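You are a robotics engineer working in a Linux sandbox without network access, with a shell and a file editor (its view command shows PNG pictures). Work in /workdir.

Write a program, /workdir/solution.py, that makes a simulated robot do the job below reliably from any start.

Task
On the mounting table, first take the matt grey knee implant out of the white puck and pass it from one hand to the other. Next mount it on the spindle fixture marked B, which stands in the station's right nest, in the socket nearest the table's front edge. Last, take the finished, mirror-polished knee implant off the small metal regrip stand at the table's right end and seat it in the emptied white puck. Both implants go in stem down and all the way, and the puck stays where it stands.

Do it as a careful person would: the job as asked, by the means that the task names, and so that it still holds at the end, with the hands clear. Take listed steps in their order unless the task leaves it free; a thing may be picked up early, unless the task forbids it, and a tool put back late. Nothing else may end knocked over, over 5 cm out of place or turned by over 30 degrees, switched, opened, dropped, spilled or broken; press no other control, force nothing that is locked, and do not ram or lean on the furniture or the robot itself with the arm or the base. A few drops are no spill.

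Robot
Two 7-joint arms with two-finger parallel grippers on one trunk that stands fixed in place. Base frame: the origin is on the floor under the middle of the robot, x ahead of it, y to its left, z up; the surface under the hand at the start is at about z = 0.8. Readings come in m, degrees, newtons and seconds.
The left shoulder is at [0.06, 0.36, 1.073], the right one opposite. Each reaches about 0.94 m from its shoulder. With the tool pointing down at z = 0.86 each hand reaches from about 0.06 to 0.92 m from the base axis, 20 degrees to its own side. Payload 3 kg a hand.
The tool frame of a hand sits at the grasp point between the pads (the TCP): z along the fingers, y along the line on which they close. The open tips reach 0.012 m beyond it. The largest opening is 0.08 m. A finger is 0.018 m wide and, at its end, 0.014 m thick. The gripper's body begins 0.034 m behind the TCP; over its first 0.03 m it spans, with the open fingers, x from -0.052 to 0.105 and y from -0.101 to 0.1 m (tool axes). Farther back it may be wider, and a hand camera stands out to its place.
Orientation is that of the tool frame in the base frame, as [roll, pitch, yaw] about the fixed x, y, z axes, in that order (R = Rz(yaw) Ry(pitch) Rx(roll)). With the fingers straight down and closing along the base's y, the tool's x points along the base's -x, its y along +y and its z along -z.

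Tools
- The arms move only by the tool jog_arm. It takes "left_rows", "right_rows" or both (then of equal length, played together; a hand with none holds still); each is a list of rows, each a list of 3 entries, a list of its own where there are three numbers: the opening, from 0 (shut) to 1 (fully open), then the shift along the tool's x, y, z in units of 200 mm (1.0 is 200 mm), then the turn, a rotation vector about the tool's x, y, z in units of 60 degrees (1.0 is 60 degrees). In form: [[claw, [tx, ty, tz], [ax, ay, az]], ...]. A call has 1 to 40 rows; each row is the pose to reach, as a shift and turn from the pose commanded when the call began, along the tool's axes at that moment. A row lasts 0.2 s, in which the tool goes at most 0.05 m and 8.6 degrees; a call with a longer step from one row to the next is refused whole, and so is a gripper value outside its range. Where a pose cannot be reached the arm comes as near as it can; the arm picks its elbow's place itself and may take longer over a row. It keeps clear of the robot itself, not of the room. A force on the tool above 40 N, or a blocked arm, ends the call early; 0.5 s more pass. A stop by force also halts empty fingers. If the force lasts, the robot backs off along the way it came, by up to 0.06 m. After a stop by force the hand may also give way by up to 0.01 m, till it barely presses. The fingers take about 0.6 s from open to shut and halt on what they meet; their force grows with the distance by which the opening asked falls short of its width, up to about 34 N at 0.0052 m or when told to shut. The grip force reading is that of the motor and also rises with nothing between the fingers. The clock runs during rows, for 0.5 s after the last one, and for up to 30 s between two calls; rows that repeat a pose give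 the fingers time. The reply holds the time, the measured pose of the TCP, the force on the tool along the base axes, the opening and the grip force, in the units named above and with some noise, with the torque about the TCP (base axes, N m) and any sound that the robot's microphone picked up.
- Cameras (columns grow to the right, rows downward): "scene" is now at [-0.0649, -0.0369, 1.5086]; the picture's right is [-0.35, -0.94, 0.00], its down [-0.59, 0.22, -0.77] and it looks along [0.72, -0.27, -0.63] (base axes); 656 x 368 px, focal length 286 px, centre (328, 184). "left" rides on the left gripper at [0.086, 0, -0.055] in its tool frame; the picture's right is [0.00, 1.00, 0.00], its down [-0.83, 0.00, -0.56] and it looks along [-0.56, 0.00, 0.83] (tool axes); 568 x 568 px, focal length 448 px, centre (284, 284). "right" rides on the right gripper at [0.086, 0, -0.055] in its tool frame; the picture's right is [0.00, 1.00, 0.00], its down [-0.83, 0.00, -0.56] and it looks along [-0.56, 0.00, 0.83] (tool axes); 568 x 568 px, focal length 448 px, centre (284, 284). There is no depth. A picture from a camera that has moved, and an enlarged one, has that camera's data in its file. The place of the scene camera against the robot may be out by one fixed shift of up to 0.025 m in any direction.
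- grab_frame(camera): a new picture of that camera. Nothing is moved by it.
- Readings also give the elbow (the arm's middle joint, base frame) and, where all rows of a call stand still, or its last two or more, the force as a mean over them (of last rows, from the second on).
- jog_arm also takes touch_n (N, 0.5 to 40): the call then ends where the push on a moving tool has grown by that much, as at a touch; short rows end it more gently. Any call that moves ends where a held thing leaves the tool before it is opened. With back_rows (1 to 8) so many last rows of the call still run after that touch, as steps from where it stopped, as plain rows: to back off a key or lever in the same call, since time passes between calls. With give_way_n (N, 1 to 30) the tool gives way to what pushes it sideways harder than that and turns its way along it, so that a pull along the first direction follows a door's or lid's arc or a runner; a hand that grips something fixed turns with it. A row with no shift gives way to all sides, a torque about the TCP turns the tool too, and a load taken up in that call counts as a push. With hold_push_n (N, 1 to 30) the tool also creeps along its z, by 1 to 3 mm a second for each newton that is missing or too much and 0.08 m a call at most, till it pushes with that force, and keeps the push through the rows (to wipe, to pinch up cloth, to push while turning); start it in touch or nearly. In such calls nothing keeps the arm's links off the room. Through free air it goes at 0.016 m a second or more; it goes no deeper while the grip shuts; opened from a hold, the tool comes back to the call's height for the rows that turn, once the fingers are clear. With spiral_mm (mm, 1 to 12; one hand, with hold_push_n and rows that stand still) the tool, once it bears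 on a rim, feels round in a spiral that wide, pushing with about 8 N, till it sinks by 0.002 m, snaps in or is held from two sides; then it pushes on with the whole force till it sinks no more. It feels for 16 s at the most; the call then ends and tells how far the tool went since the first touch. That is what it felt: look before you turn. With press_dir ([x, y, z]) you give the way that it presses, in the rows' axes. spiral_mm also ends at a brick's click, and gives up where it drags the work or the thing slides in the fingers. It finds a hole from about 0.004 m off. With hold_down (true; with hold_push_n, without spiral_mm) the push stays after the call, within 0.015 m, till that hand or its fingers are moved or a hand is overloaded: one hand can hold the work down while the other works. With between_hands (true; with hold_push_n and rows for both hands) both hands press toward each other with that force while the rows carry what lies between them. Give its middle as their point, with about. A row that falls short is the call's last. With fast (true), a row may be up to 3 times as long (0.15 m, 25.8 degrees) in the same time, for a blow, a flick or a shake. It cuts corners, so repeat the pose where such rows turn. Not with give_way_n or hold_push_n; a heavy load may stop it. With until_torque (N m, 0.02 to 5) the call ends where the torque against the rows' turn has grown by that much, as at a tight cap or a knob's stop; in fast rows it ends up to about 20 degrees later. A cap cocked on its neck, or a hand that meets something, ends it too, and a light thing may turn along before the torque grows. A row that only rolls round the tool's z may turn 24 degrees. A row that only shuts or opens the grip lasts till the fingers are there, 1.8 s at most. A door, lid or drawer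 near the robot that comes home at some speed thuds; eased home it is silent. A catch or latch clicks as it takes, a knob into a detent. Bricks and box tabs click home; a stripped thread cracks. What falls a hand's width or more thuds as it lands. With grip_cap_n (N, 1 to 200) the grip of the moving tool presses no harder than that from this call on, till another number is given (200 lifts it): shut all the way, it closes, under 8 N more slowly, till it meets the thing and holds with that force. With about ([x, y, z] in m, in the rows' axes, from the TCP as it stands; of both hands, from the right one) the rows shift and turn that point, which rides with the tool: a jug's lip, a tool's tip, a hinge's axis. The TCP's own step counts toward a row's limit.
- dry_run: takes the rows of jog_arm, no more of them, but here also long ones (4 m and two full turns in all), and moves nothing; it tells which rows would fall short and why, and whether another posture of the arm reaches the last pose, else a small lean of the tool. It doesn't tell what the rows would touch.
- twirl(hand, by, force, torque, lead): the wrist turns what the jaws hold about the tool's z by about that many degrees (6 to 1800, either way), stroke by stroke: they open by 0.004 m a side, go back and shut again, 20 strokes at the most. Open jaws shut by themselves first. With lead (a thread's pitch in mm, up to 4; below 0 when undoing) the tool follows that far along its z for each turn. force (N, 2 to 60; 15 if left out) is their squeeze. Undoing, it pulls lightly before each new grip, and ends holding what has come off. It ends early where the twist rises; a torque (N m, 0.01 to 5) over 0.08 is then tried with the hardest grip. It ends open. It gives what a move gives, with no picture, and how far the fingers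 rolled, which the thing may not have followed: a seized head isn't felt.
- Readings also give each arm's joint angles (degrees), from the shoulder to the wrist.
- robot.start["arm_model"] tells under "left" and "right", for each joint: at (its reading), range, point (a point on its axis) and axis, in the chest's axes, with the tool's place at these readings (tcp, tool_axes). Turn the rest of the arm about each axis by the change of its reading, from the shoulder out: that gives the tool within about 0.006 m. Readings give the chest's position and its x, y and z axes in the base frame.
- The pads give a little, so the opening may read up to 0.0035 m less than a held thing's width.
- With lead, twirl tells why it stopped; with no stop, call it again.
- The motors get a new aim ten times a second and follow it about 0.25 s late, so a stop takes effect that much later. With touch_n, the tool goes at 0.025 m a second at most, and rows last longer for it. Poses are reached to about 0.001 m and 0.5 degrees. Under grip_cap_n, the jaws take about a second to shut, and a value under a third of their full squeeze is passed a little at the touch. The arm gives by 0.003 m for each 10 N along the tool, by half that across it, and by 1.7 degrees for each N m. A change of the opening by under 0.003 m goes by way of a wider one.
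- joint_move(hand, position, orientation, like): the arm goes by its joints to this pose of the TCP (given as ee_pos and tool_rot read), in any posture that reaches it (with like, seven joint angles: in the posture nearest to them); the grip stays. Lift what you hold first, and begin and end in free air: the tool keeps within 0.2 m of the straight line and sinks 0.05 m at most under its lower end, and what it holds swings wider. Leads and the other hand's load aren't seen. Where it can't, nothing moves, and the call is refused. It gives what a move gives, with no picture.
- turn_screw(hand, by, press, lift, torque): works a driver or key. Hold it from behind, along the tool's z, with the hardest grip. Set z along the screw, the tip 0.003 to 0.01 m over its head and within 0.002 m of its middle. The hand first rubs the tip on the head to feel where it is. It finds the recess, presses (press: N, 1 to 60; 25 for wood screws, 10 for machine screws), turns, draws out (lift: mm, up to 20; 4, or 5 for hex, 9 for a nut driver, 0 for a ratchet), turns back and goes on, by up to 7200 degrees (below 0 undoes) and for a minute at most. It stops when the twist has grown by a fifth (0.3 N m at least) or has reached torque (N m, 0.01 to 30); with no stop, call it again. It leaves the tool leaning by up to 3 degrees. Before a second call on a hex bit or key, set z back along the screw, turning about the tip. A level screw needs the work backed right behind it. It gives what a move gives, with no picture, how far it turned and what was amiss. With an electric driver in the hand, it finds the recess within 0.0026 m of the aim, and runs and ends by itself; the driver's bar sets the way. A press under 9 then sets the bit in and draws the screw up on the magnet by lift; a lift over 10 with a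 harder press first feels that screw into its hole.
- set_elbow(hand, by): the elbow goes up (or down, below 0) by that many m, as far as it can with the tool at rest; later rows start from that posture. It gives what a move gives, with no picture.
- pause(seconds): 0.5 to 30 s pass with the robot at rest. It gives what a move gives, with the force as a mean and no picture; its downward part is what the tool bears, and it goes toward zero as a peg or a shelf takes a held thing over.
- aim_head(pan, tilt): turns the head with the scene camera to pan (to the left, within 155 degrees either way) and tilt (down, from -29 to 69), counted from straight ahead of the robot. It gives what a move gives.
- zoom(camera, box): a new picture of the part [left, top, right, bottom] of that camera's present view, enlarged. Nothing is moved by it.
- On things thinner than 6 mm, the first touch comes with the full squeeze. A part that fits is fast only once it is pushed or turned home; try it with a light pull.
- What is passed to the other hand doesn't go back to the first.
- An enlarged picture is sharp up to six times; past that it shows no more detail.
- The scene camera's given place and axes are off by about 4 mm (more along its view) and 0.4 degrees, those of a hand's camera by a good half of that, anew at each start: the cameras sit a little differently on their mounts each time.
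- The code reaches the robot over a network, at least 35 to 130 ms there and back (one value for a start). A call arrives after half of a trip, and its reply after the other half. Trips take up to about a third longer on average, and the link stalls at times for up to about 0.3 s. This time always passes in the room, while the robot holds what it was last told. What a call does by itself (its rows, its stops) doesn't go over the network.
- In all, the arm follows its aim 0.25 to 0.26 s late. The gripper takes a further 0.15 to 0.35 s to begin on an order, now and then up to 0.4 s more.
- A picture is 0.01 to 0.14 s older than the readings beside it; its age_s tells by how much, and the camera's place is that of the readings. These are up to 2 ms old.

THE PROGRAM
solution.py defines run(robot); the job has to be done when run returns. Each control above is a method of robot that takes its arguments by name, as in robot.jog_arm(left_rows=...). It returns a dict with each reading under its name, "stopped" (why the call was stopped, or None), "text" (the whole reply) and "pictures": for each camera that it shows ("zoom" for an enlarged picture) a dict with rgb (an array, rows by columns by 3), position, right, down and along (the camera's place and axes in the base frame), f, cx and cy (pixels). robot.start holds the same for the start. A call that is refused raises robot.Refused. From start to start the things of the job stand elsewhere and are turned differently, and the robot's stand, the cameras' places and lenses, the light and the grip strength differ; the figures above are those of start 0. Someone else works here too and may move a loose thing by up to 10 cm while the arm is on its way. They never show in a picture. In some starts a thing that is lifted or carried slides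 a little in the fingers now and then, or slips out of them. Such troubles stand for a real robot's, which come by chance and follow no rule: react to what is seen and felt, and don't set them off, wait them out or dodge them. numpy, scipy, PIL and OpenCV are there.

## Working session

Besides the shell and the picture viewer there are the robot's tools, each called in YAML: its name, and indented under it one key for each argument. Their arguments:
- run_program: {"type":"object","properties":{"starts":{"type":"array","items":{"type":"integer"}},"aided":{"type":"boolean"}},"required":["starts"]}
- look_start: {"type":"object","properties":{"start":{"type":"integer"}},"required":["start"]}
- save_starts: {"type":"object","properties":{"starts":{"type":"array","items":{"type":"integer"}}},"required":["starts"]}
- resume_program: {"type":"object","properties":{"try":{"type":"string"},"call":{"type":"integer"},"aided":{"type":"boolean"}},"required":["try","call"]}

Start 0 reads:
clock: 0.0
left_ee_pos: [0.4842, -0.0299, 1.2791]
left_tool_rot: [-180.0, 0.0, 180.0]
left_wrist_force: [0.2, -0.4, 0.3]
left_moment: [-0.01, 0.01, 0.01]
left_finger_gap: 0.08
left_finger_force: 0.0
left_joint angles: [38.8, 5.0, 4.1, 81.5, -0.4, 93.5, 42.8]
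left_elbow: [0.1426, 0.2854, 1.3834]
right_ee_pos: [0.44, -0.4424, 1.254]
right_tool_rot: [-180.0, 0.0, 180.0]
right_wrist_force: [0.1, 0.1, 0.5]
right_moment: [0.0, 0.0, -0.01]
right_finger_gap: 0.0799
right_finger_force: 0.0
right_joint angles: [-5.9, -29.9, -4.7, 121.2, -2.3, 88.6, -9.9]
right_elbow: [-0.0264, -0.3578, 1.3858]
chest position: [0.0001, -0.0001, 1.0729]
chest axes: [[1.0, 0.0, 0.0], [0.0, 1.0, 0.0], [0.0, 0.0, 1.0]]
head pan, tilt: [-20.5, 39.4]
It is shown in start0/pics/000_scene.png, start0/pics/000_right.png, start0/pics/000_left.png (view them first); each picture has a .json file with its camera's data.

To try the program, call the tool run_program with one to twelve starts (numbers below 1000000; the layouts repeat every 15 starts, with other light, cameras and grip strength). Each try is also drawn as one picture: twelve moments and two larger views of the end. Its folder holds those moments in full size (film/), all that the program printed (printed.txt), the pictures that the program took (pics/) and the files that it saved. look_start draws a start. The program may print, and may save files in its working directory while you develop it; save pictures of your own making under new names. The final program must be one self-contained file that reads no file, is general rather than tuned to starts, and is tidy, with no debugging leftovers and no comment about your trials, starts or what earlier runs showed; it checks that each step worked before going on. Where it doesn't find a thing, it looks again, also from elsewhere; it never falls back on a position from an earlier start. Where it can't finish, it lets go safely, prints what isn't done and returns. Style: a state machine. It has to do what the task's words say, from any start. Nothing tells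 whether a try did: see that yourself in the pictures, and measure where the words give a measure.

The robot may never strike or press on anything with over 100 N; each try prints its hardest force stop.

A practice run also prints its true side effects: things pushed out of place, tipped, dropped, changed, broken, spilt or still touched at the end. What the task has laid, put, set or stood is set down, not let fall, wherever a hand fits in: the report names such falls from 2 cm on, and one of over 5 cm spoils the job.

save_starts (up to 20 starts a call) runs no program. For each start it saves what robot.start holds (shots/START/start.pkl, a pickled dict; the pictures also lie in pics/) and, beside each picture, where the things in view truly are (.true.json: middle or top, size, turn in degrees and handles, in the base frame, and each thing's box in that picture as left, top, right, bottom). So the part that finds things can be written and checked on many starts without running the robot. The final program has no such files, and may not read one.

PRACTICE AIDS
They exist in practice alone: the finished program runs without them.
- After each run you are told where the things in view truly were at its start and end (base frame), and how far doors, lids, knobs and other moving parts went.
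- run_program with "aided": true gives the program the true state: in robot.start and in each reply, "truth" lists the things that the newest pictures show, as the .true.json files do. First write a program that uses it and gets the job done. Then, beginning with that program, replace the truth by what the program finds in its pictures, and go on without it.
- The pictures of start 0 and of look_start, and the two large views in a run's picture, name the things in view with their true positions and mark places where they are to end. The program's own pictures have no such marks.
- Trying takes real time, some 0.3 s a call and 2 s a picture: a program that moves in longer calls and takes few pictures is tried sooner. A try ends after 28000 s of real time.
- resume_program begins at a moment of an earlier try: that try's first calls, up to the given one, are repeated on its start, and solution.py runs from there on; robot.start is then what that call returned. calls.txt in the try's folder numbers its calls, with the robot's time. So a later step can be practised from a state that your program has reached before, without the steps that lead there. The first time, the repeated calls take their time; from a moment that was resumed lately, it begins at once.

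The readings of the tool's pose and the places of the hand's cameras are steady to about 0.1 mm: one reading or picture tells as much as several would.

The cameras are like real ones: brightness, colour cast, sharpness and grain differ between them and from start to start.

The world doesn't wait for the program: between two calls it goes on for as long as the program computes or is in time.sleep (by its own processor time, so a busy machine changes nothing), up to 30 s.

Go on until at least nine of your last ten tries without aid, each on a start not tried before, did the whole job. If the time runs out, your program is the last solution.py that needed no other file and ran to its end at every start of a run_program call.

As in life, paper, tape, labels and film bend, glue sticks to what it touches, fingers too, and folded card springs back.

```bash
cd /workdir; ls -laR . | head -50; cat start0/pics/*.json; nproc; free -g; python3 -V
```

```text
.:
total 16
drwxr-xr-x  4 agent agent 4096 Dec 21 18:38 .
drwxr-xr-x 22 root  root  4096 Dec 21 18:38 ..
drwxr-xr-x  2 agent agent 4096 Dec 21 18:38 pics
drwxr-xr-x  3 agent agent 4096 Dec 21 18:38 start0

./pics:
total 8
drwxr-xr-x 2 agent agent 4096 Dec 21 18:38 .
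drwxr-xr-x 4 agent agent 4096 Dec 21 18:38 ..

./start0:
total 12
drwxr-xr-x 3 agent agent 4096 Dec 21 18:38 .
drwxr-xr-x 4 agent agent 4096 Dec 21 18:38 ..
drwxr-xr-x 2 agent agent 4096 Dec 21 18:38 pics

./start0/pics:
total 1120
drwxr-xr-x 2 agent agent   4096 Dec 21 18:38 .
drwxr-xr-x 3 agent agent   4096 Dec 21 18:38 ..
-rw-r--r-- 1 agent agent    195 Jan  1  1970 000_left.json
-rw-r--r-- 1 agent agent 366441 Jan  1  1970 000_left.png
-rw-r--r-- 1 agent agent    195 Jan  1  1970 000_right.json
-rw-r--r-- 1 agent agent 367200 Jan  1  1970 000_right.png
-rw-r--r-- 1 agent agent    200 Jan  1  1970 000_scene.json
-rw-r--r-- 1 agent agent 388487 Jan  1  1970 000_scene.png
{"position": [0.3985, -0.03, 1.3341], "right": [-0.0001, 1.0, -0.0005], "down": [0.8274, 0.0003, 0.5617], "along": [0.5617, -0.0004, -0.8274], "f": 447.5, "cx": 284.0, "cy": 284.0, "age_s": 0.08}{"position": [0.3545, -0.4425, 1.3082], "right": [-0.0, 1.0, -0.0004], "down": [0.8272, 0.0002, 0.5619], "along": [0.5619, -0.0002, -0.8272], "f": 447.5, "cx": 284.0, "cy": 284.0, "age_s": 0.067}{"position": [-0.0649, -0.0369, 1.5086], "right": [-0.3497, -0.9368, 0.0], "down": [-0.5943, 0.2219, -0.773], "along": [0.7242, -0.2704, -0.6344], "f": 285.9, "cx": 328.0, "cy": 184.0, "age_s": 0.082}2
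               total        used        free      shared  buff/cache   available
Mem:               3           0           3           0           0           3
Swap:              0           0           0
Python 3.13.15
```

View /workdir/start0/pics/000_scene.png

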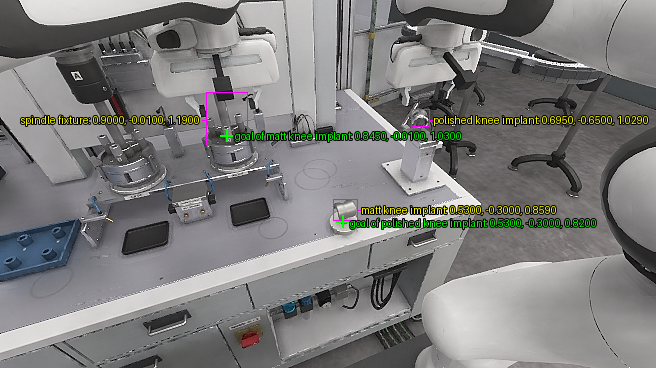

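View /workdir/start0/pics/000_right.png

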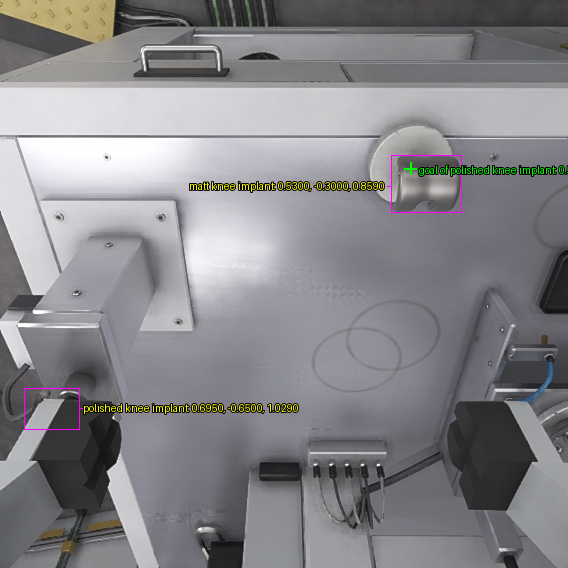

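View /workdir/start0/pics/000_left.png

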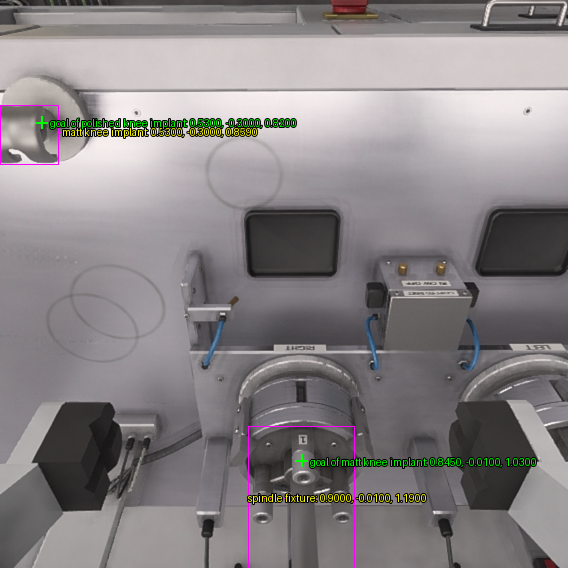

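save_starts:
  starts: [0,1,2,3,4,5,6,7,8,9,10,11,12,13,14]

```text
shots/0: start.pkl, pics/000_scene.true.json, pics/000_right.true.json, pics/000_left.true.json
shots/1: start.pkl, pics/000_scene.true.json, pics/000_right.true.json, pics/000_left.true.json
shots/2: start.pkl, pics/000_scene.true.json, pics/000_right.true.json, pics/000_left.true.json
shots/3: start.pkl, pics/000_scene.true.json, pics/000_right.true.json, pics/000_left.true.json
shots/4: start.pkl, pics/000_scene.true.json, pics/000_right.true.json, pics/000_left.true.json
shots/5: start.pkl, pics/000_scene.true.json, pics/000_right.true.json, pics/000_left.true.json
shots/6: start.pkl, pics/000_scene.true.json, pics/000_right.true.json, pics/000_left.true.json
shots/7: start.pkl, pics/000_scene.true.json, pics/000_right.true.json, pics/000_left.true.json
shots/8: start.pkl, pics/000_scene.true.json, pics/000_right.true.json, pics/000_left.true.json
shots/9: start.pkl, pics/000_scene.true.json, pics/000_right.true.json, pics/000_left.true.json
shots/10: start.pkl, pics/000_scene.true.json, pics/000_right.true.json, pics/000_left.true.json
shots/11: start.pkl, pics/000_scene.true.json, pics/000_right.true.json, pics/000_left.true.json
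shots/12: start.pkl, pics/000_scene.true.json, pics/000_right.true.json, pics/000_left.true.json
shots/13: start.pkl, pics/000_scene.true.json, pics/000_right.true.json, pics/000_left.true.json
shots/14: start.pkl, pics/000_scene.true.json, pics/000_right.true.json, pics/000_left.true.json
```

```bash
cd /workdir; ls shots/0/pics; cat shots/0/pics/000_scene.true.json; echo; python3 -c "
import pickle,json
s=pickle.load(open('shots/0/start.pkl','rb'))
for k,v in s.items():
    if k=='pictures':
        for c,p in v.items(): print(c,{a:(b if a!='rgb' else b.shape) for a,b in p.items()})
    else: print(k,v)
for i in range(15):
    print('---',i)
    t=json.load(open(f'shots/{i}/pics/000_scene.true.json'))
    print(t)
    s=pickle.load(open(f'shots/{i}/start.pkl','rb'))
    print({k:s[k] for k in ['left_ee_pos','right_ee_pos','left_tool_rot','right_tool_rot','chest position','head pan, tilt']})
"; pip list 2>/dev/null
```

```text
000_left.json
000_left.png
000_left.true.json
000_right.json
000_right.png
000_right.true.json
000_scene.json
000_scene.png
000_scene.true.json
{"time_s": 0.0, "things": [{"name": "matt knee implant", "centre": [0.53, -0.3, 0.859], "size": [0.06, 0.057, 0.078], "yaw": -90.0, "tilt": 0, "foot_top_z": [0.82, 0.898], "box": [333, 199, 357, 220]}, {"name": "fixture B socket 1", "top": [0.845, -0.01, 1.03], "size": [0.014, 0.014], "yaw": -110.0}, {"name": "polished knee implant", "centre": [0.695, -0.65, 1.029], "size": [0.06, 0.057, 0.078], "yaw": -30.0, "tilt": 0, "foot_top_z": [0.99, 1.068], "box": [411, 109, 429, 126]}, {"name": "white puck socket", "top": [0.53, -0.3, 0.82], "size": [0.014, 0.014], "yaw": -90.0}, {"name": "spindle fixture", "centre": [0.9, -0.01, 1.19], "size": [0.136, 0.136, 0.42], "yaw": -90.0, "tilt": 0, "foot_top_z": [0.98,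 1.4], "box": [206, 92, 247, 145]}]}
stopped None
text clock: 0.0
left_ee_pos: [0.4842, -0.0299, 1.2791]
left_tool_rot: [-180.0, 0.0, 180.0]
left_wrist_force: [0.2, -0.4, 0.3]
left_moment: [-0.01, 0.01, 0.01]
left_finger_gap: 0.08
left_finger_force: 0.0
left_joint angles: [38.8, 5.0, 4.1, 81.5, -0.4, 93.5, 42.8]
left_elbow: [0.1426, 0.2854, 1.3834]
right_ee_pos: [0.44, -0.4424, 1.254]
right_tool_rot: [-180.0, 0.0, 180.0]
right_wrist_force: [0.1, 0.1, 0.5]
right_moment: [0.0, 0.0, -0.01]
right_finger_gap: 0.0799
right_finger_force: 0.0
right_joint angles: [-5.9, -29.9, -4.7, 121.2, -2.3, 88.6, -9.9]
right_elbow: [-0.0264, -0.3578, 1.3858]
chest position: [0.0001, -0.0001, 1.0729]
chest axes: [[1.0, 0.0, 0.0], [0.0, 1.0, 0.0], [0.0, 0.0, 1.0]]
head pan, tilt: [-20.5, 39.4]
clock 0.0
left_ee_pos [0.4842, -0.0299, 1.2791]
left_tool_rot [-180.0, 0.0, 180.0]
left_wrist_force [0.2, -0.4, 0.3]
left_moment [-0.01, 0.01, 0.01]
left_finger_gap 0.08
left_finger_force 0.0
left_joint angles [38.8, 5.0, 4.1, 81.5, -0.4, 93.5, 42.8]
left_elbow [0.1426, 0.2854, 1.3834]
right_ee_pos [0.44, -0.4424, 1.254]
right_tool_rot [-180.0, 0.0, 180.0]
right_wrist_force [0.1, 0.1, 0.5]
right_moment [0.0, 0.0, -0.01]
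right_finger_gap 0.0799
right_finger_force 0.0
right_joint angles [-5.9, -29.9, -4.7, 121.2, -2.3, 88.6, -9.9]
right_elbow [-0.0264, -0.3578, 1.3858]
chest position [0.0001, -0.0001, 1.0729]
chest axes [[1.0, 0.0, 0.0], [0.0, 1.0, 0.0], [0.0, 0.0, 1.0]]
head pan, tilt [-20.5, 39.4]
scene {'position': array([-0.0649, -0.0369,  1.5086]), 'right': array([-0.3497, -0.9368,  0.    ]), 'down': array([-0.5943,  0.2219, -0.773 ]), 'along': array([ 0.7242, -0.2704, -0.6344]), 'f': 285.9, 'cx': 328.0, 'cy': 184.0, 'age_s': 0.082, 'rgb': (368, 656, 3)}
right {'position': array([ 0.3545, -0.4425,  1.3082]), 'right': array([-0.e+00,  1.e+00, -4.e-04]), 'down': array([8.272e-01, 2.000e-04, 5.619e-01]), 'along': array([ 5.619e-01, -2.000e-04, -8.272e-01]), 'f': 447.5, 'cx': 284.0, 'cy': 284.0, 'age_s': 0.067, 'rgb': (568, 568, 3)}
left {'position': array([ 0.3985, -0.03  ,  1.3341]), 'right': array([-1.e-04,  1.e+00, -5.e-04]), 'down': array([8.274e-01, 3.000e-04, 5.617e-01]), 'along': array([ 5.617e-01, -4.000e-04, -8.274e-01]), 'f': 447.5, 'cx': 284.0, 'cy': 284.0, 'age_s': 0.08, 'rgb': (568, 568, 3)}
arm_model {'left': {'at': [38.77, 5.03, 4.09, 81.5, -0.36, 93.47, 42.81], 'range': [[-164.0, 164.0], [-99.0, 99.0], [-164.0, 164.0], [6.0, 174.0], [-164.0, 164.0], [-33.0, 179.0], [-209.0, 119.0]], 'point': [[0.06, 0.36, 0.0], [0.06, 0.36, 0.0], [0.0816, 0.3426, 0.3148], [0.1419, 0.2867, 0.3076], [0.4197, 0.03, 0.4132], [0.4197, 0.03, 0.4132], [0.4842, -0.0298, 0.3062]], 'axis': [[0.0, 0.0, -1.0], [0.6261, 0.7797, 0.0], [-0.0684, 0.0549, -0.9961], [0.6799, 0.7333, -0.0063], [-0.7322, 0.6784, -0.0607], [0.6797, 0.7335, 0.0], [-0.0001, 0.0001, 1.0]], 'slides': [False, False, False, False, False, False, False], 'tcp': [0.4843, -0.0298, 0.2062], 'tool_axes': [[-1.0, 0.0, -0.0001], [0.0, 1.0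, -0.0001], [0.0001, -0.0001, -1.0]]}, 'right': {'at': [-5.88, -29.86, -4.68, 121.19, -2.33, 88.59, -9.87], 'range': [[-164.0, 164.0], [-99.0, 99.0], [-164.0, 164.0], [6.0, 174.0], [-164.0, 164.0], [-33.0, 179.0], [-209.0, 119.0]], 'point': [[0.06, -0.36, 0.0], [0.06, -0.36, 0.0], [-0.0965, -0.3439, 0.2741], [-0.0262, -0.3579, 0.315], [0.3534, -0.4274, 0.3879], [0.3534, -0.4274, 0.3879], [0.4401, -0.4425, 0.2809]], 'axis': [[0.0, 0.0, 1.0], [0.1024, 0.9947, 0.0], [-0.4952, 0.051, 0.8673], [0.1724, 0.9842, 0.0406], [0.9849, -0.1715, -0.0247], [0.1715, 0.9852, 0.0], [-0.0001, 0.0, -1.0]], 'slides': [False, False, False, False, False, False, False], 'tcp': [0.4401, -0.4425, 0.1809], 'tool_axes': [[-1.0, 0.0001, 0.0001], [0.0001, 1.0, 0.0], [-0.0001, 0.0, -1.0]]}}
--- 0
{'time_s': 0.0, 'things': [{'name': 'matt knee implant', 'centre': [0.53, -0.3, 0.859], 'size': [0.06, 0.057, 0.078], 'yaw': -90.0, 'tilt': 0, 'foot_top_z': [0.82, 0.898], 'box': [333, 199, 357, 220]}, {'name': 'fixture B socket 1', 'top': [0.845, -0.01, 1.03], 'size': [0.014, 0.014], 'yaw': -110.0}, {'name': 'polished knee implant', 'centre': [0.695, -0.65, 1.029], 'size': [0.06, 0.057, 0.078], 'yaw': -30.0, 'tilt': 0, 'foot_top_z': [0.99, 1.068], 'box': [411, 109, 429, 126]}, {'name': 'white puck socket', 'top': [0.53, -0.3, 0.82], 'size': [0.014, 0.014], 'yaw': -90.0}, {'name': 'spindle fixture', 'centre': [0.9, -0.01, 1.19], 'size': [0.136, 0.136, 0.42], 'yaw': -90.0, 'tilt': 0, 'foot_top_z': [0.98, 1.4], 'box': [206, 92, 247, 145]}]}
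{'left_ee_pos': [0.4842, -0.0299, 1.2791], 'right_ee_pos': [0.44, -0.4424, 1.254], 'left_tool_rot': [-180.0, 0.0, 180.0], 'right_tool_rot': [-180.0, 0.0, 180.0], 'chest position': [0.0001, -0.0001, 1.0729], 'head pan, tilt': [-20.5, 39.4]}
--- 1
{'time_s': 0.0, 'things': [{'name': 'matt knee implant', 'centre': [0.465, -0.3, 0.859], 'size': [0.06, 0.057, 0.078], 'yaw': -90.0, 'tilt': 0, 'foot_top_z': [0.82, 0.898], 'box': [371, 255, 395, 275]}, {'name': 'fixture B socket 1', 'top': [0.795, -0.01, 1.03], 'size': [0.014, 0.014], 'yaw': -110.0}, {'name': 'polished knee implant', 'centre': [0.645, -0.65, 1.029], 'size': [0.06, 0.057, 0.078], 'yaw': -30.0, 'tilt': 0, 'foot_top_z': [0.99, 1.068], 'box': [450, 170, 469, 187]}, {'name': 'white puck socket', 'top': [0.465, -0.3, 0.82], 'size': [0.014, 0.014], 'yaw': -90.0}]}
{'left_ee_pos': [0.41, -0.0238, 1.3471], 'right_ee_pos': [0.4547, -0.4797, 1.3309], 'left_tool_rot': [180.0, 0.0, -180.0], 'right_tool_rot': [180.0, 0.0, 180.0], 'chest position': [0.0002, -0.0001, 1.0731], 'head pan, tilt': [-11.9, 31.4]}
--- 2
{'time_s': 0.0, 'things': [{'name': 'matt knee implant', 'centre': [0.578, -0.3, 0.859], 'size': [0.06, 0.057, 0.078], 'yaw': -90.0, 'tilt': 0, 'foot_top_z': [0.82, 0.898], 'box': [350, 182, 374, 201]}, {'name': 'fixture B socket 1', 'top': [0.795, -0.01, 1.03], 'size': [0.014, 0.014], 'yaw': -110.0}, {'name': 'polished knee implant', 'centre': [0.645, -0.65, 1.029], 'size': [0.06, 0.057, 0.078], 'yaw': -30.0, 'tilt': 0, 'foot_top_z': [0.99, 1.068], 'box': [456, 107, 476, 127]}, {'name': 'white puck socket', 'top': [0.578, -0.3, 0.82], 'size': [0.014, 0.014], 'yaw': -90.0}]}
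{'left_ee_pos': [0.3329, -0.0449, 1.3515], 'right_ee_pos': [0.3905, -0.4206, 1.3178], 'left_tool_rot': [-180.0, 0.0, -180.0], 'right_tool_rot': [-180.0, 0.0, -180.0], 'chest position': [-0.0001, 0.0, 1.0727], 'head pan, tilt': [-13.9, 40.9]}
--- 3
{'time_s': 0.0, 'things': [{'name': 'matt knee implant', 'centre': [0.447, -0.3, 0.859], 'size': [0.06, 0.057, 0.078], 'yaw': -90.0, 'tilt': 0, 'foot_top_z': [0.82, 0.898], 'box': [391, 248, 415, 267]}, {'name': 'fixture B socket 1', 'top': [0.795, -0.01, 1.03], 'size': [0.014, 0.014], 'yaw': -110.0}, {'name': 'polished knee implant', 'centre': [0.645, -0.65, 1.029], 'size': [0.06, 0.057, 0.078], 'yaw': -30.0, 'tilt': 0, 'foot_top_z': [0.99, 1.068], 'box': [477, 162, 496, 180]}, {'name': 'white puck socket', 'top': [0.447, -0.3, 0.82], 'size': [0.014, 0.014], 'yaw': -90.0}]}
{'left_ee_pos': [0.4043, -0.0713, 1.2621], 'right_ee_pos': [0.3979, -0.4106, 1.3122], 'left_tool_rot': [-180.0, 0.0, 180.0], 'right_tool_rot': [180.0, 0.0, -180.0], 'chest position': [0.0001, -0.0002, 1.073], 'head pan, tilt': [-7.0, 34.6]}
--- 4
{'time_s': 0.0, 'things': [{'name': 'matt knee implant', 'centre': [0.452, -0.3, 0.859], 'size': [0.06, 0.057, 0.078], 'yaw': -90.0, 'tilt': 0, 'foot_top_z': [0.82, 0.898], 'box': [347, 203, 371, 224]}, {'name': 'fixture B socket 1', 'top': [0.795, -0.01, 1.03], 'size': [0.014, 0.014], 'yaw': -110.0}, {'name': 'polished knee implant', 'centre': [0.645, -0.65, 1.029], 'size': [0.06, 0.057, 0.078], 'yaw': -30.0, 'tilt': 0, 'foot_top_z': [0.99, 1.068], 'box': [423, 110, 441, 128]}, {'name': 'white puck socket', 'top': [0.452, -0.3, 0.82], 'size': [0.014, 0.014], 'yaw': -90.0}, {'name': 'spindle fixture', 'centre': [0.85, -0.01, 1.19], 'size': [0.136, 0.136, 0.42], 'yaw': -90.0, 'tilt': 0, 'foot_top_z': [0.98, 1.4], 'box':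 [224, 88, 263, 142]}]}
{'left_ee_pos': [0.4796, -0.0727, 1.2682], 'right_ee_pos': [0.4491, -0.5297, 1.3319], 'left_tool_rot': [-180.0, 0.0, -180.0], 'right_tool_rot': [-180.0, 0.0, -180.0], 'chest position': [0.0001, 0.0001, 1.073], 'head pan, tilt': [-17.7, 40.9]}
--- 5
{'time_s': 0.0, 'things': [{'name': 'matt knee implant', 'centre': [0.505, -0.3, 0.859], 'size': [0.06, 0.057, 0.078], 'yaw': -90.0, 'tilt': 0, 'foot_top_z': [0.82, 0.898], 'box': [329, 222, 349, 239]}, {'name': 'fixture B socket 1', 'top': [0.845, -0.01, 1.03], 'size': [0.014, 0.014], 'yaw': -110.0}, {'name': 'polished knee implant', 'centre': [0.695, -0.65, 1.029], 'size': [0.06, 0.057, 0.078], 'yaw': -30.0, 'tilt': 0, 'foot_top_z': [0.99, 1.068], 'box': [387, 147, 401, 161]}, {'name': 'white puck socket', 'top': [0.505, -0.3, 0.82], 'size': [0.014, 0.014], 'yaw': -90.0}]}
{'left_ee_pos': [0.4093, -0.0336, 1.3275], 'right_ee_pos': [0.3736, -0.3637, 1.2977], 'left_tool_rot': [180.0, 0.0, -180.0], 'right_tool_rot': [180.0, 0.0, -180.0], 'chest position': [-0.0002, -0.0002, 1.0731], 'head pan, tilt': [-21.4, 34.2]}
--- 6
{'time_s': 0.0, 'things': [{'name': 'matt knee implant', 'centre': [0.552, -0.25, 0.859], 'size': [0.06, 0.057, 0.078], 'yaw': -90.0, 'tilt': 0, 'foot_top_z': [0.82, 0.898], 'box': [330, 194, 353, 213]}, {'name': 'fixture B socket 1', 'top': [0.745, 0.04, 1.03], 'size': [0.014, 0.014], 'yaw': -110.0}, {'name': 'polished knee implant', 'centre': [0.595, -0.6, 1.029], 'size': [0.06, 0.057, 0.078], 'yaw': -30.0, 'tilt': 0, 'foot_top_z': [0.99, 1.068], 'box': [434, 124, 454, 143]}, {'name': 'white puck socket', 'top': [0.552, -0.25, 0.82], 'size': [0.014, 0.014], 'yaw': -90.0}, {'name': 'spindle fixture', 'centre': [0.8, 0.04, 1.19], 'size': [0.136, 0.136, 0.42], 'yaw': -90.0, 'tilt': 0, 'foot_top_z':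 [0.98, 1.4], 'box': [213, 30, 257, 154]}]}
{'left_ee_pos': [0.4842, 0.0321, 1.2823], 'right_ee_pos': [0.3932, -0.3627, 1.3334], 'left_tool_rot': [-180.0, 0.0, 180.0], 'right_tool_rot': [180.0, 0.0, 180.0], 'chest position': [0.0, -0.0, 1.0731], 'head pan, tilt': [-15.8, 40.7]}
--- 7
{'time_s': 0.0, 'things': [{'name': 'matt knee implant', 'centre': [0.536, -0.25, 0.859], 'size': [0.06, 0.057, 0.078], 'yaw': -90.0, 'tilt': 0, 'foot_top_z': [0.82, 0.898], 'box': [284, 244, 306, 265]}, {'name': 'fixture B socket 1', 'top': [0.845, 0.04, 1.03], 'size': [0.014, 0.014], 'yaw': -110.0}, {'name': 'polished knee implant', 'centre': [0.695, -0.6, 1.029], 'size': [0.06, 0.057, 0.078], 'yaw': -30.0, 'tilt': 0, 'foot_top_z': [0.99, 1.068], 'box': [351, 158, 367, 174]}, {'name': 'white puck socket', 'top': [0.536, -0.25, 0.82], 'size': [0.014, 0.014], 'yaw': -90.0}, {'name': 'spindle fixture', 'centre': [0.9, 0.04, 1.19], 'size': [0.136, 0.136, 0.42], 'yaw': -90.0, 'tilt': 0, 'foot_top_z': [0.98, 1.4], 'box': [158, 103, 200, 203]}, {'name': 'right turning nest', 'centre': [0.9, 0.04, 0.959], 'moves': 'turns', 'axis': [0.0, 0.0, 1.0], 'pivot': [0.9, 0.04, 0.98], 'now': -0.0, 'shut_open': [0.0, 360.0], 'box': [152, 175, 211, 221]}]}
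{'left_ee_pos': [0.559, 0.0297, 1.2429], 'right_ee_pos': [0.3759, -0.4583, 1.2626], 'left_tool_rot': [180.0, 0.0, -180.0], 'right_tool_rot': [180.0, 0.0, 180.0], 'chest position': [-0.0002, -0.0001, 1.0728], 'head pan, tilt': [-28.6, 31.1]}
--- 8
{'time_s': 0.0, 'things': [{'name': 'matt knee implant', 'centre': [0.428, -0.35, 0.859], 'size': [0.06, 0.057, 0.078], 'yaw': -90.0, 'tilt': 0, 'foot_top_z': [0.82, 0.898], 'box': [352, 208, 375, 228]}, {'name': 'fixture B socket 1', 'top': [0.745, -0.06, 1.03], 'size': [0.014, 0.014], 'yaw': -110.0}, {'name': 'polished knee implant', 'centre': [0.595, -0.7, 1.029], 'size': [0.06, 0.057, 0.078], 'yaw': -30.0, 'tilt': 0, 'foot_top_z': [0.99, 1.068], 'box': [420, 124, 437, 141]}, {'name': 'white puck socket', 'top': [0.428, -0.35, 0.82], 'size': [0.014, 0.014], 'yaw': -90.0}, {'name': 'spindle fixture', 'centre': [0.8, -0.06, 1.19], 'size': [0.136, 0.136, 0.42], 'yaw': -90.0, 'tilt': 0, 'foot_top_z': [0.98, 1.4], 'box': [227, 32, 272, 159]}]}
{'left_ee_pos': [0.4105, -0.007, 1.3228], 'right_ee_pos': [0.4212, -0.484, 1.291], 'left_tool_rot': [-180.0, 0.0, 180.0], 'right_tool_rot': [-180.0, 0.0, -180.0], 'chest position': [0.0001, -0.0001, 1.0731], 'head pan, tilt': [-20.6, 39.8]}
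--- 9
{'time_s': 0.0, 'things': [{'name': 'matt knee implant', 'centre': [0.411, -0.3, 0.859], 'size': [0.06, 0.057, 0.078], 'yaw': -90.0, 'tilt': 0, 'foot_top_z': [0.82, 0.898], 'box': [331, 193, 355, 213]}, {'name': 'fixture B socket 1', 'top': [0.745, -0.01, 1.03], 'size': [0.014, 0.014], 'yaw': -110.0}, {'name': 'polished knee implant', 'centre': [0.578, -0.666, 1.029], 'size': [0.06, 0.057, 0.078], 'yaw': 133.0, 'tilt': 0, 'foot_top_z': [0.99, 1.068], 'box': [406, 101, 424, 124]}, {'name': 'white puck socket', 'top': [0.411, -0.3, 0.82], 'size': [0.014, 0.014], 'yaw': -90.0}]}
{'left_ee_pos': [0.3306, -0.0592, 1.3451], 'right_ee_pos': [0.2634, -0.4076, 1.3121], 'left_tool_rot': [180.0, 0.0, 180.0], 'right_tool_rot': [-180.0, 0.0, -180.0], 'chest position': [-0.0, -0.0001, 1.0731], 'head pan, tilt': [-23.4, 43.8]}
--- 10
{'time_s': 0.0, 'things': [{'name': 'matt knee implant', 'centre': [0.593, -0.25, 0.859], 'size': [0.06, 0.057, 0.078], 'yaw': -90.0, 'tilt': 0, 'foot_top_z': [0.82, 0.898], 'box': [370, 189, 389, 204]}, {'name': 'fixture B socket 1', 'top': [0.795, 0.04, 1.03], 'size': [0.014, 0.014], 'yaw': -110.0}, {'name': 'polished knee implant', 'centre': [0.645, -0.6, 1.029], 'size': [0.06, 0.057, 0.078], 'yaw': -30.0, 'tilt': 0, 'foot_top_z': [0.99, 1.068], 'box': [469, 137, 488, 155]}, {'name': 'white puck socket', 'top': [0.593, -0.25, 0.82], 'size': [0.014, 0.014], 'yaw': -90.0}, {'name': 'spindle fixture', 'centre': [0.85, 0.04, 1.19], 'size': [0.136, 0.136, 0.42], 'yaw': -90.0, 'tilt': 0, 'foot_top_z': [0.98, 1.4], 'box': [285, 92, 316, 144]}, {'name': 'right turning nest', 'centre': [0.85, 0.04, 0.959], 'moves': 'turns', 'axis': [0.0, 0.0, 1.0], 'pivot': [0.85, 0.04, 0.98], 'now': -0.0, 'shut_open': [0.0, 360.0], 'box': [279, 121, 321, 160]}]}
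{'left_ee_pos': [0.5594, 0.0155, 1.2507], 'right_ee_pos': [0.3396, -0.3898, 1.3296], 'left_tool_rot': [180.0, 0.0, 180.0], 'right_tool_rot': [180.0, 0.0, 180.0], 'chest position': [-0.0001, 0.0, 1.0731], 'head pan, tilt': [-3.7, 40.1]}
--- 11
{'time_s': 0.0, 'things': [{'name': 'matt knee implant', 'centre': [0.454, -0.3, 0.859], 'size': [0.06, 0.057, 0.078], 'yaw': -90.0, 'tilt': 0, 'foot_top_z': [0.82, 0.898], 'box': [358, 256, 385, 279]}, {'name': 'fixture B socket 1', 'top': [0.795, -0.01, 1.03], 'size': [0.014, 0.014], 'yaw': -110.0}, {'name': 'polished knee implant', 'centre': [0.645, -0.65, 1.029], 'size': [0.06, 0.057, 0.078], 'yaw': -30.0, 'tilt': 0, 'foot_top_z': [0.99, 1.068], 'box': [439, 156, 459, 174]}, {'name': 'white puck socket', 'top': [0.454, -0.3, 0.82], 'size': [0.014, 0.014], 'yaw': -90.0}]}
{'left_ee_pos': [0.4104, -0.012, 1.3269], 'right_ee_pos': [0.3041, -0.4643, 1.2765], 'left_tool_rot': [180.0, 0.0, -180.0], 'right_tool_rot': [-180.0, 0.0, -180.0], 'chest position': [-0.0001, -0.0001, 1.0728], 'head pan, tilt': [-16.5, 32.4]}
--- 12
{'time_s': 0.0, 'things': [{'name': 'matt knee implant', 'centre': [0.422, -0.3, 0.859], 'size': [0.06, 0.057, 0.078], 'yaw': -90.0, 'tilt': 0, 'foot_top_z': [0.82, 0.898], 'box': [300, 262, 328, 288]}, {'name': 'fixture B socket 1', 'top': [0.745, -0.01, 1.03], 'size': [0.014, 0.014], 'yaw': -110.0}, {'name': 'polished knee implant', 'centre': [0.595, -0.65, 1.029], 'size': [0.06, 0.057, 0.078], 'yaw': -30.0, 'tilt': 0, 'foot_top_z': [0.99, 1.068], 'box': [369, 155, 388, 173]}, {'name': 'spindle fixture', 'centre': [0.8, -0.01, 1.19], 'size': [0.136, 0.136, 0.42], 'yaw': -90.0, 'tilt': 0, 'foot_top_z': [0.98, 1.4], 'box': [144, 160, 195, 215]}]}
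{'left_ee_pos': [0.403, -0.0783, 1.287], 'right_ee_pos': [0.384, -0.4294, 1.3443], 'left_tool_rot': [-180.0, 0.0, -180.0], 'right_tool_rot': [180.0, 0.0, 180.0], 'chest position': [0.0002, 0.0001, 1.0728], 'head pan, tilt': [-30.6, 32.7]}
--- 13
{'time_s': 0.0, 'things': [{'name': 'matt knee implant', 'centre': [0.56, -0.3, 0.859], 'size': [0.06, 0.057, 0.078], 'yaw': -90.0, 'tilt': 0, 'foot_top_z': [0.82, 0.898], 'box': [370, 249, 390, 265]}, {'name': 'fixture B socket 1', 'top': [0.845, -0.01, 1.03], 'size': [0.014, 0.014], 'yaw': -110.0}, {'name': 'polished knee implant', 'centre': [0.695, -0.65, 1.029], 'size': [0.06, 0.057, 0.078], 'yaw': -30.0, 'tilt': 0, 'foot_top_z': [0.99, 1.068], 'box': [446, 185, 463, 200]}, {'name': 'white puck socket', 'top': [0.56, -0.3, 0.82], 'size': [0.014, 0.014], 'yaw': -90.0}, {'name': 'spindle fixture', 'centre': [0.9, -0.01, 1.19], 'size': [0.136, 0.136, 0.42], 'yaw': -90.0, 'tilt': 0, 'foot_top_z': [0.98, 1.4], 'box': [284, 116, 312, 197]}]}
{'left_ee_pos': [0.5226, 0.0059, 1.2791], 'right_ee_pos': [0.4008, -0.4239, 1.2906], 'left_tool_rot': [-180.0, 0.0, -180.0], 'right_tool_rot': [-180.0, 0.0, -180.0], 'chest position': [-0.0001, 0.0001, 1.0728], 'head pan, tilt': [-7.9, 28.5]}
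--- 14
{'time_s': 0.0, 'things': [{'name': 'matt knee implant', 'centre': [0.454, -0.3, 0.859], 'size': [0.06, 0.057, 0.078], 'yaw': -90.0, 'tilt': 0, 'foot_top_z': [0.82, 0.898], 'box': [315, 233, 336, 252]}, {'name': 'fixture B socket 1', 'top': [0.745, -0.01, 1.03], 'size': [0.014, 0.014], 'yaw': -110.0}, {'name': 'polished knee implant', 'centre': [0.595, -0.65, 1.029], 'size': [0.06, 0.057, 0.078], 'yaw': -30.0, 'tilt': 0, 'foot_top_z': [0.99, 1.068], 'box': [377, 156, 392, 170]}, {'name': 'white puck socket', 'top': [0.454, -0.3, 0.82], 'size': [0.014, 0.014], 'yaw': -90.0}, {'name': 'spindle fixture', 'centre': [0.8, -0.01, 1.19], 'size': [0.136, 0.136, 0.42], 'yaw': -90.0, 'tilt': 0, 'foot_top_z': [0.98, 1.4], 'box': [194, 128, 240, 196]}]}
{'left_ee_pos': [0.4849, -0.0145, 1.302], 'right_ee_pos': [0.4084, -0.5283, 1.2773], 'left_tool_rot': [180.0, 0.0, -180.0], 'right_tool_rot': [180.0, 0.0, 180.0], 'chest position': [0.0, 0.0, 1.0729], 'head pan, tilt': [-25.9, 34.0]}
```

```bash
cd /workdir; mkdir -p tmp; python3 -c "
import pickle,json,numpy as np
from PIL import Image
ims=[pickle.load(open(f'shots/{i}/start.pkl','rb'))['pictures']['scene']['rgb'] for i in range(15)]
rows=[np.hstack(ims[i*3:i*3+3]) for i in range(5)]
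Image.fromarray(np.vstack(rows)).save('tmp/m_scene.png')
ims=[pickle.load(open(f'shots/{i}/start.pkl','rb'))['pictures']['right']['rgb'] for i in range(15)]
ims=[np.array(Image.fromarray(i).resize((400,400))) for i in ims]
rows=[np.hstack(ims[i*5:i*5+5]) for i in range(3)]
Image.fromarray(np.vstack(rows)).save('tmp/m_right.png')
"; python3 -c "import cv2,scipy,numpy,PIL;print(cv2.__version__,scipy.__version__,numpy.__version__,PIL.__version__)"; python3 -c "import matplotlib; print(matplotlib.__version__)"; python3 -c "import mujoco"; which gcc g++
```

```text
4.12.0 1.16.1 2.3.5 12.3.0Traceback (most recent call last):
  File "<string>", line 1, in <module>
    import matplotlib; print(matplotlib.__version__)
    ^^^^^^^^^^^^^^^^^
ModuleNotFoundError: No module named 'matplotlib'
which: no gcc in (/usr/local/sbin:/usr/local/bin:/usr/sbin:/usr/bin:/sbin:/bin)
which: no g++ in (/usr/local/sbin:/usr/local/bin:/usr/sbin:/usr/bin:/sbin:/bin)
```

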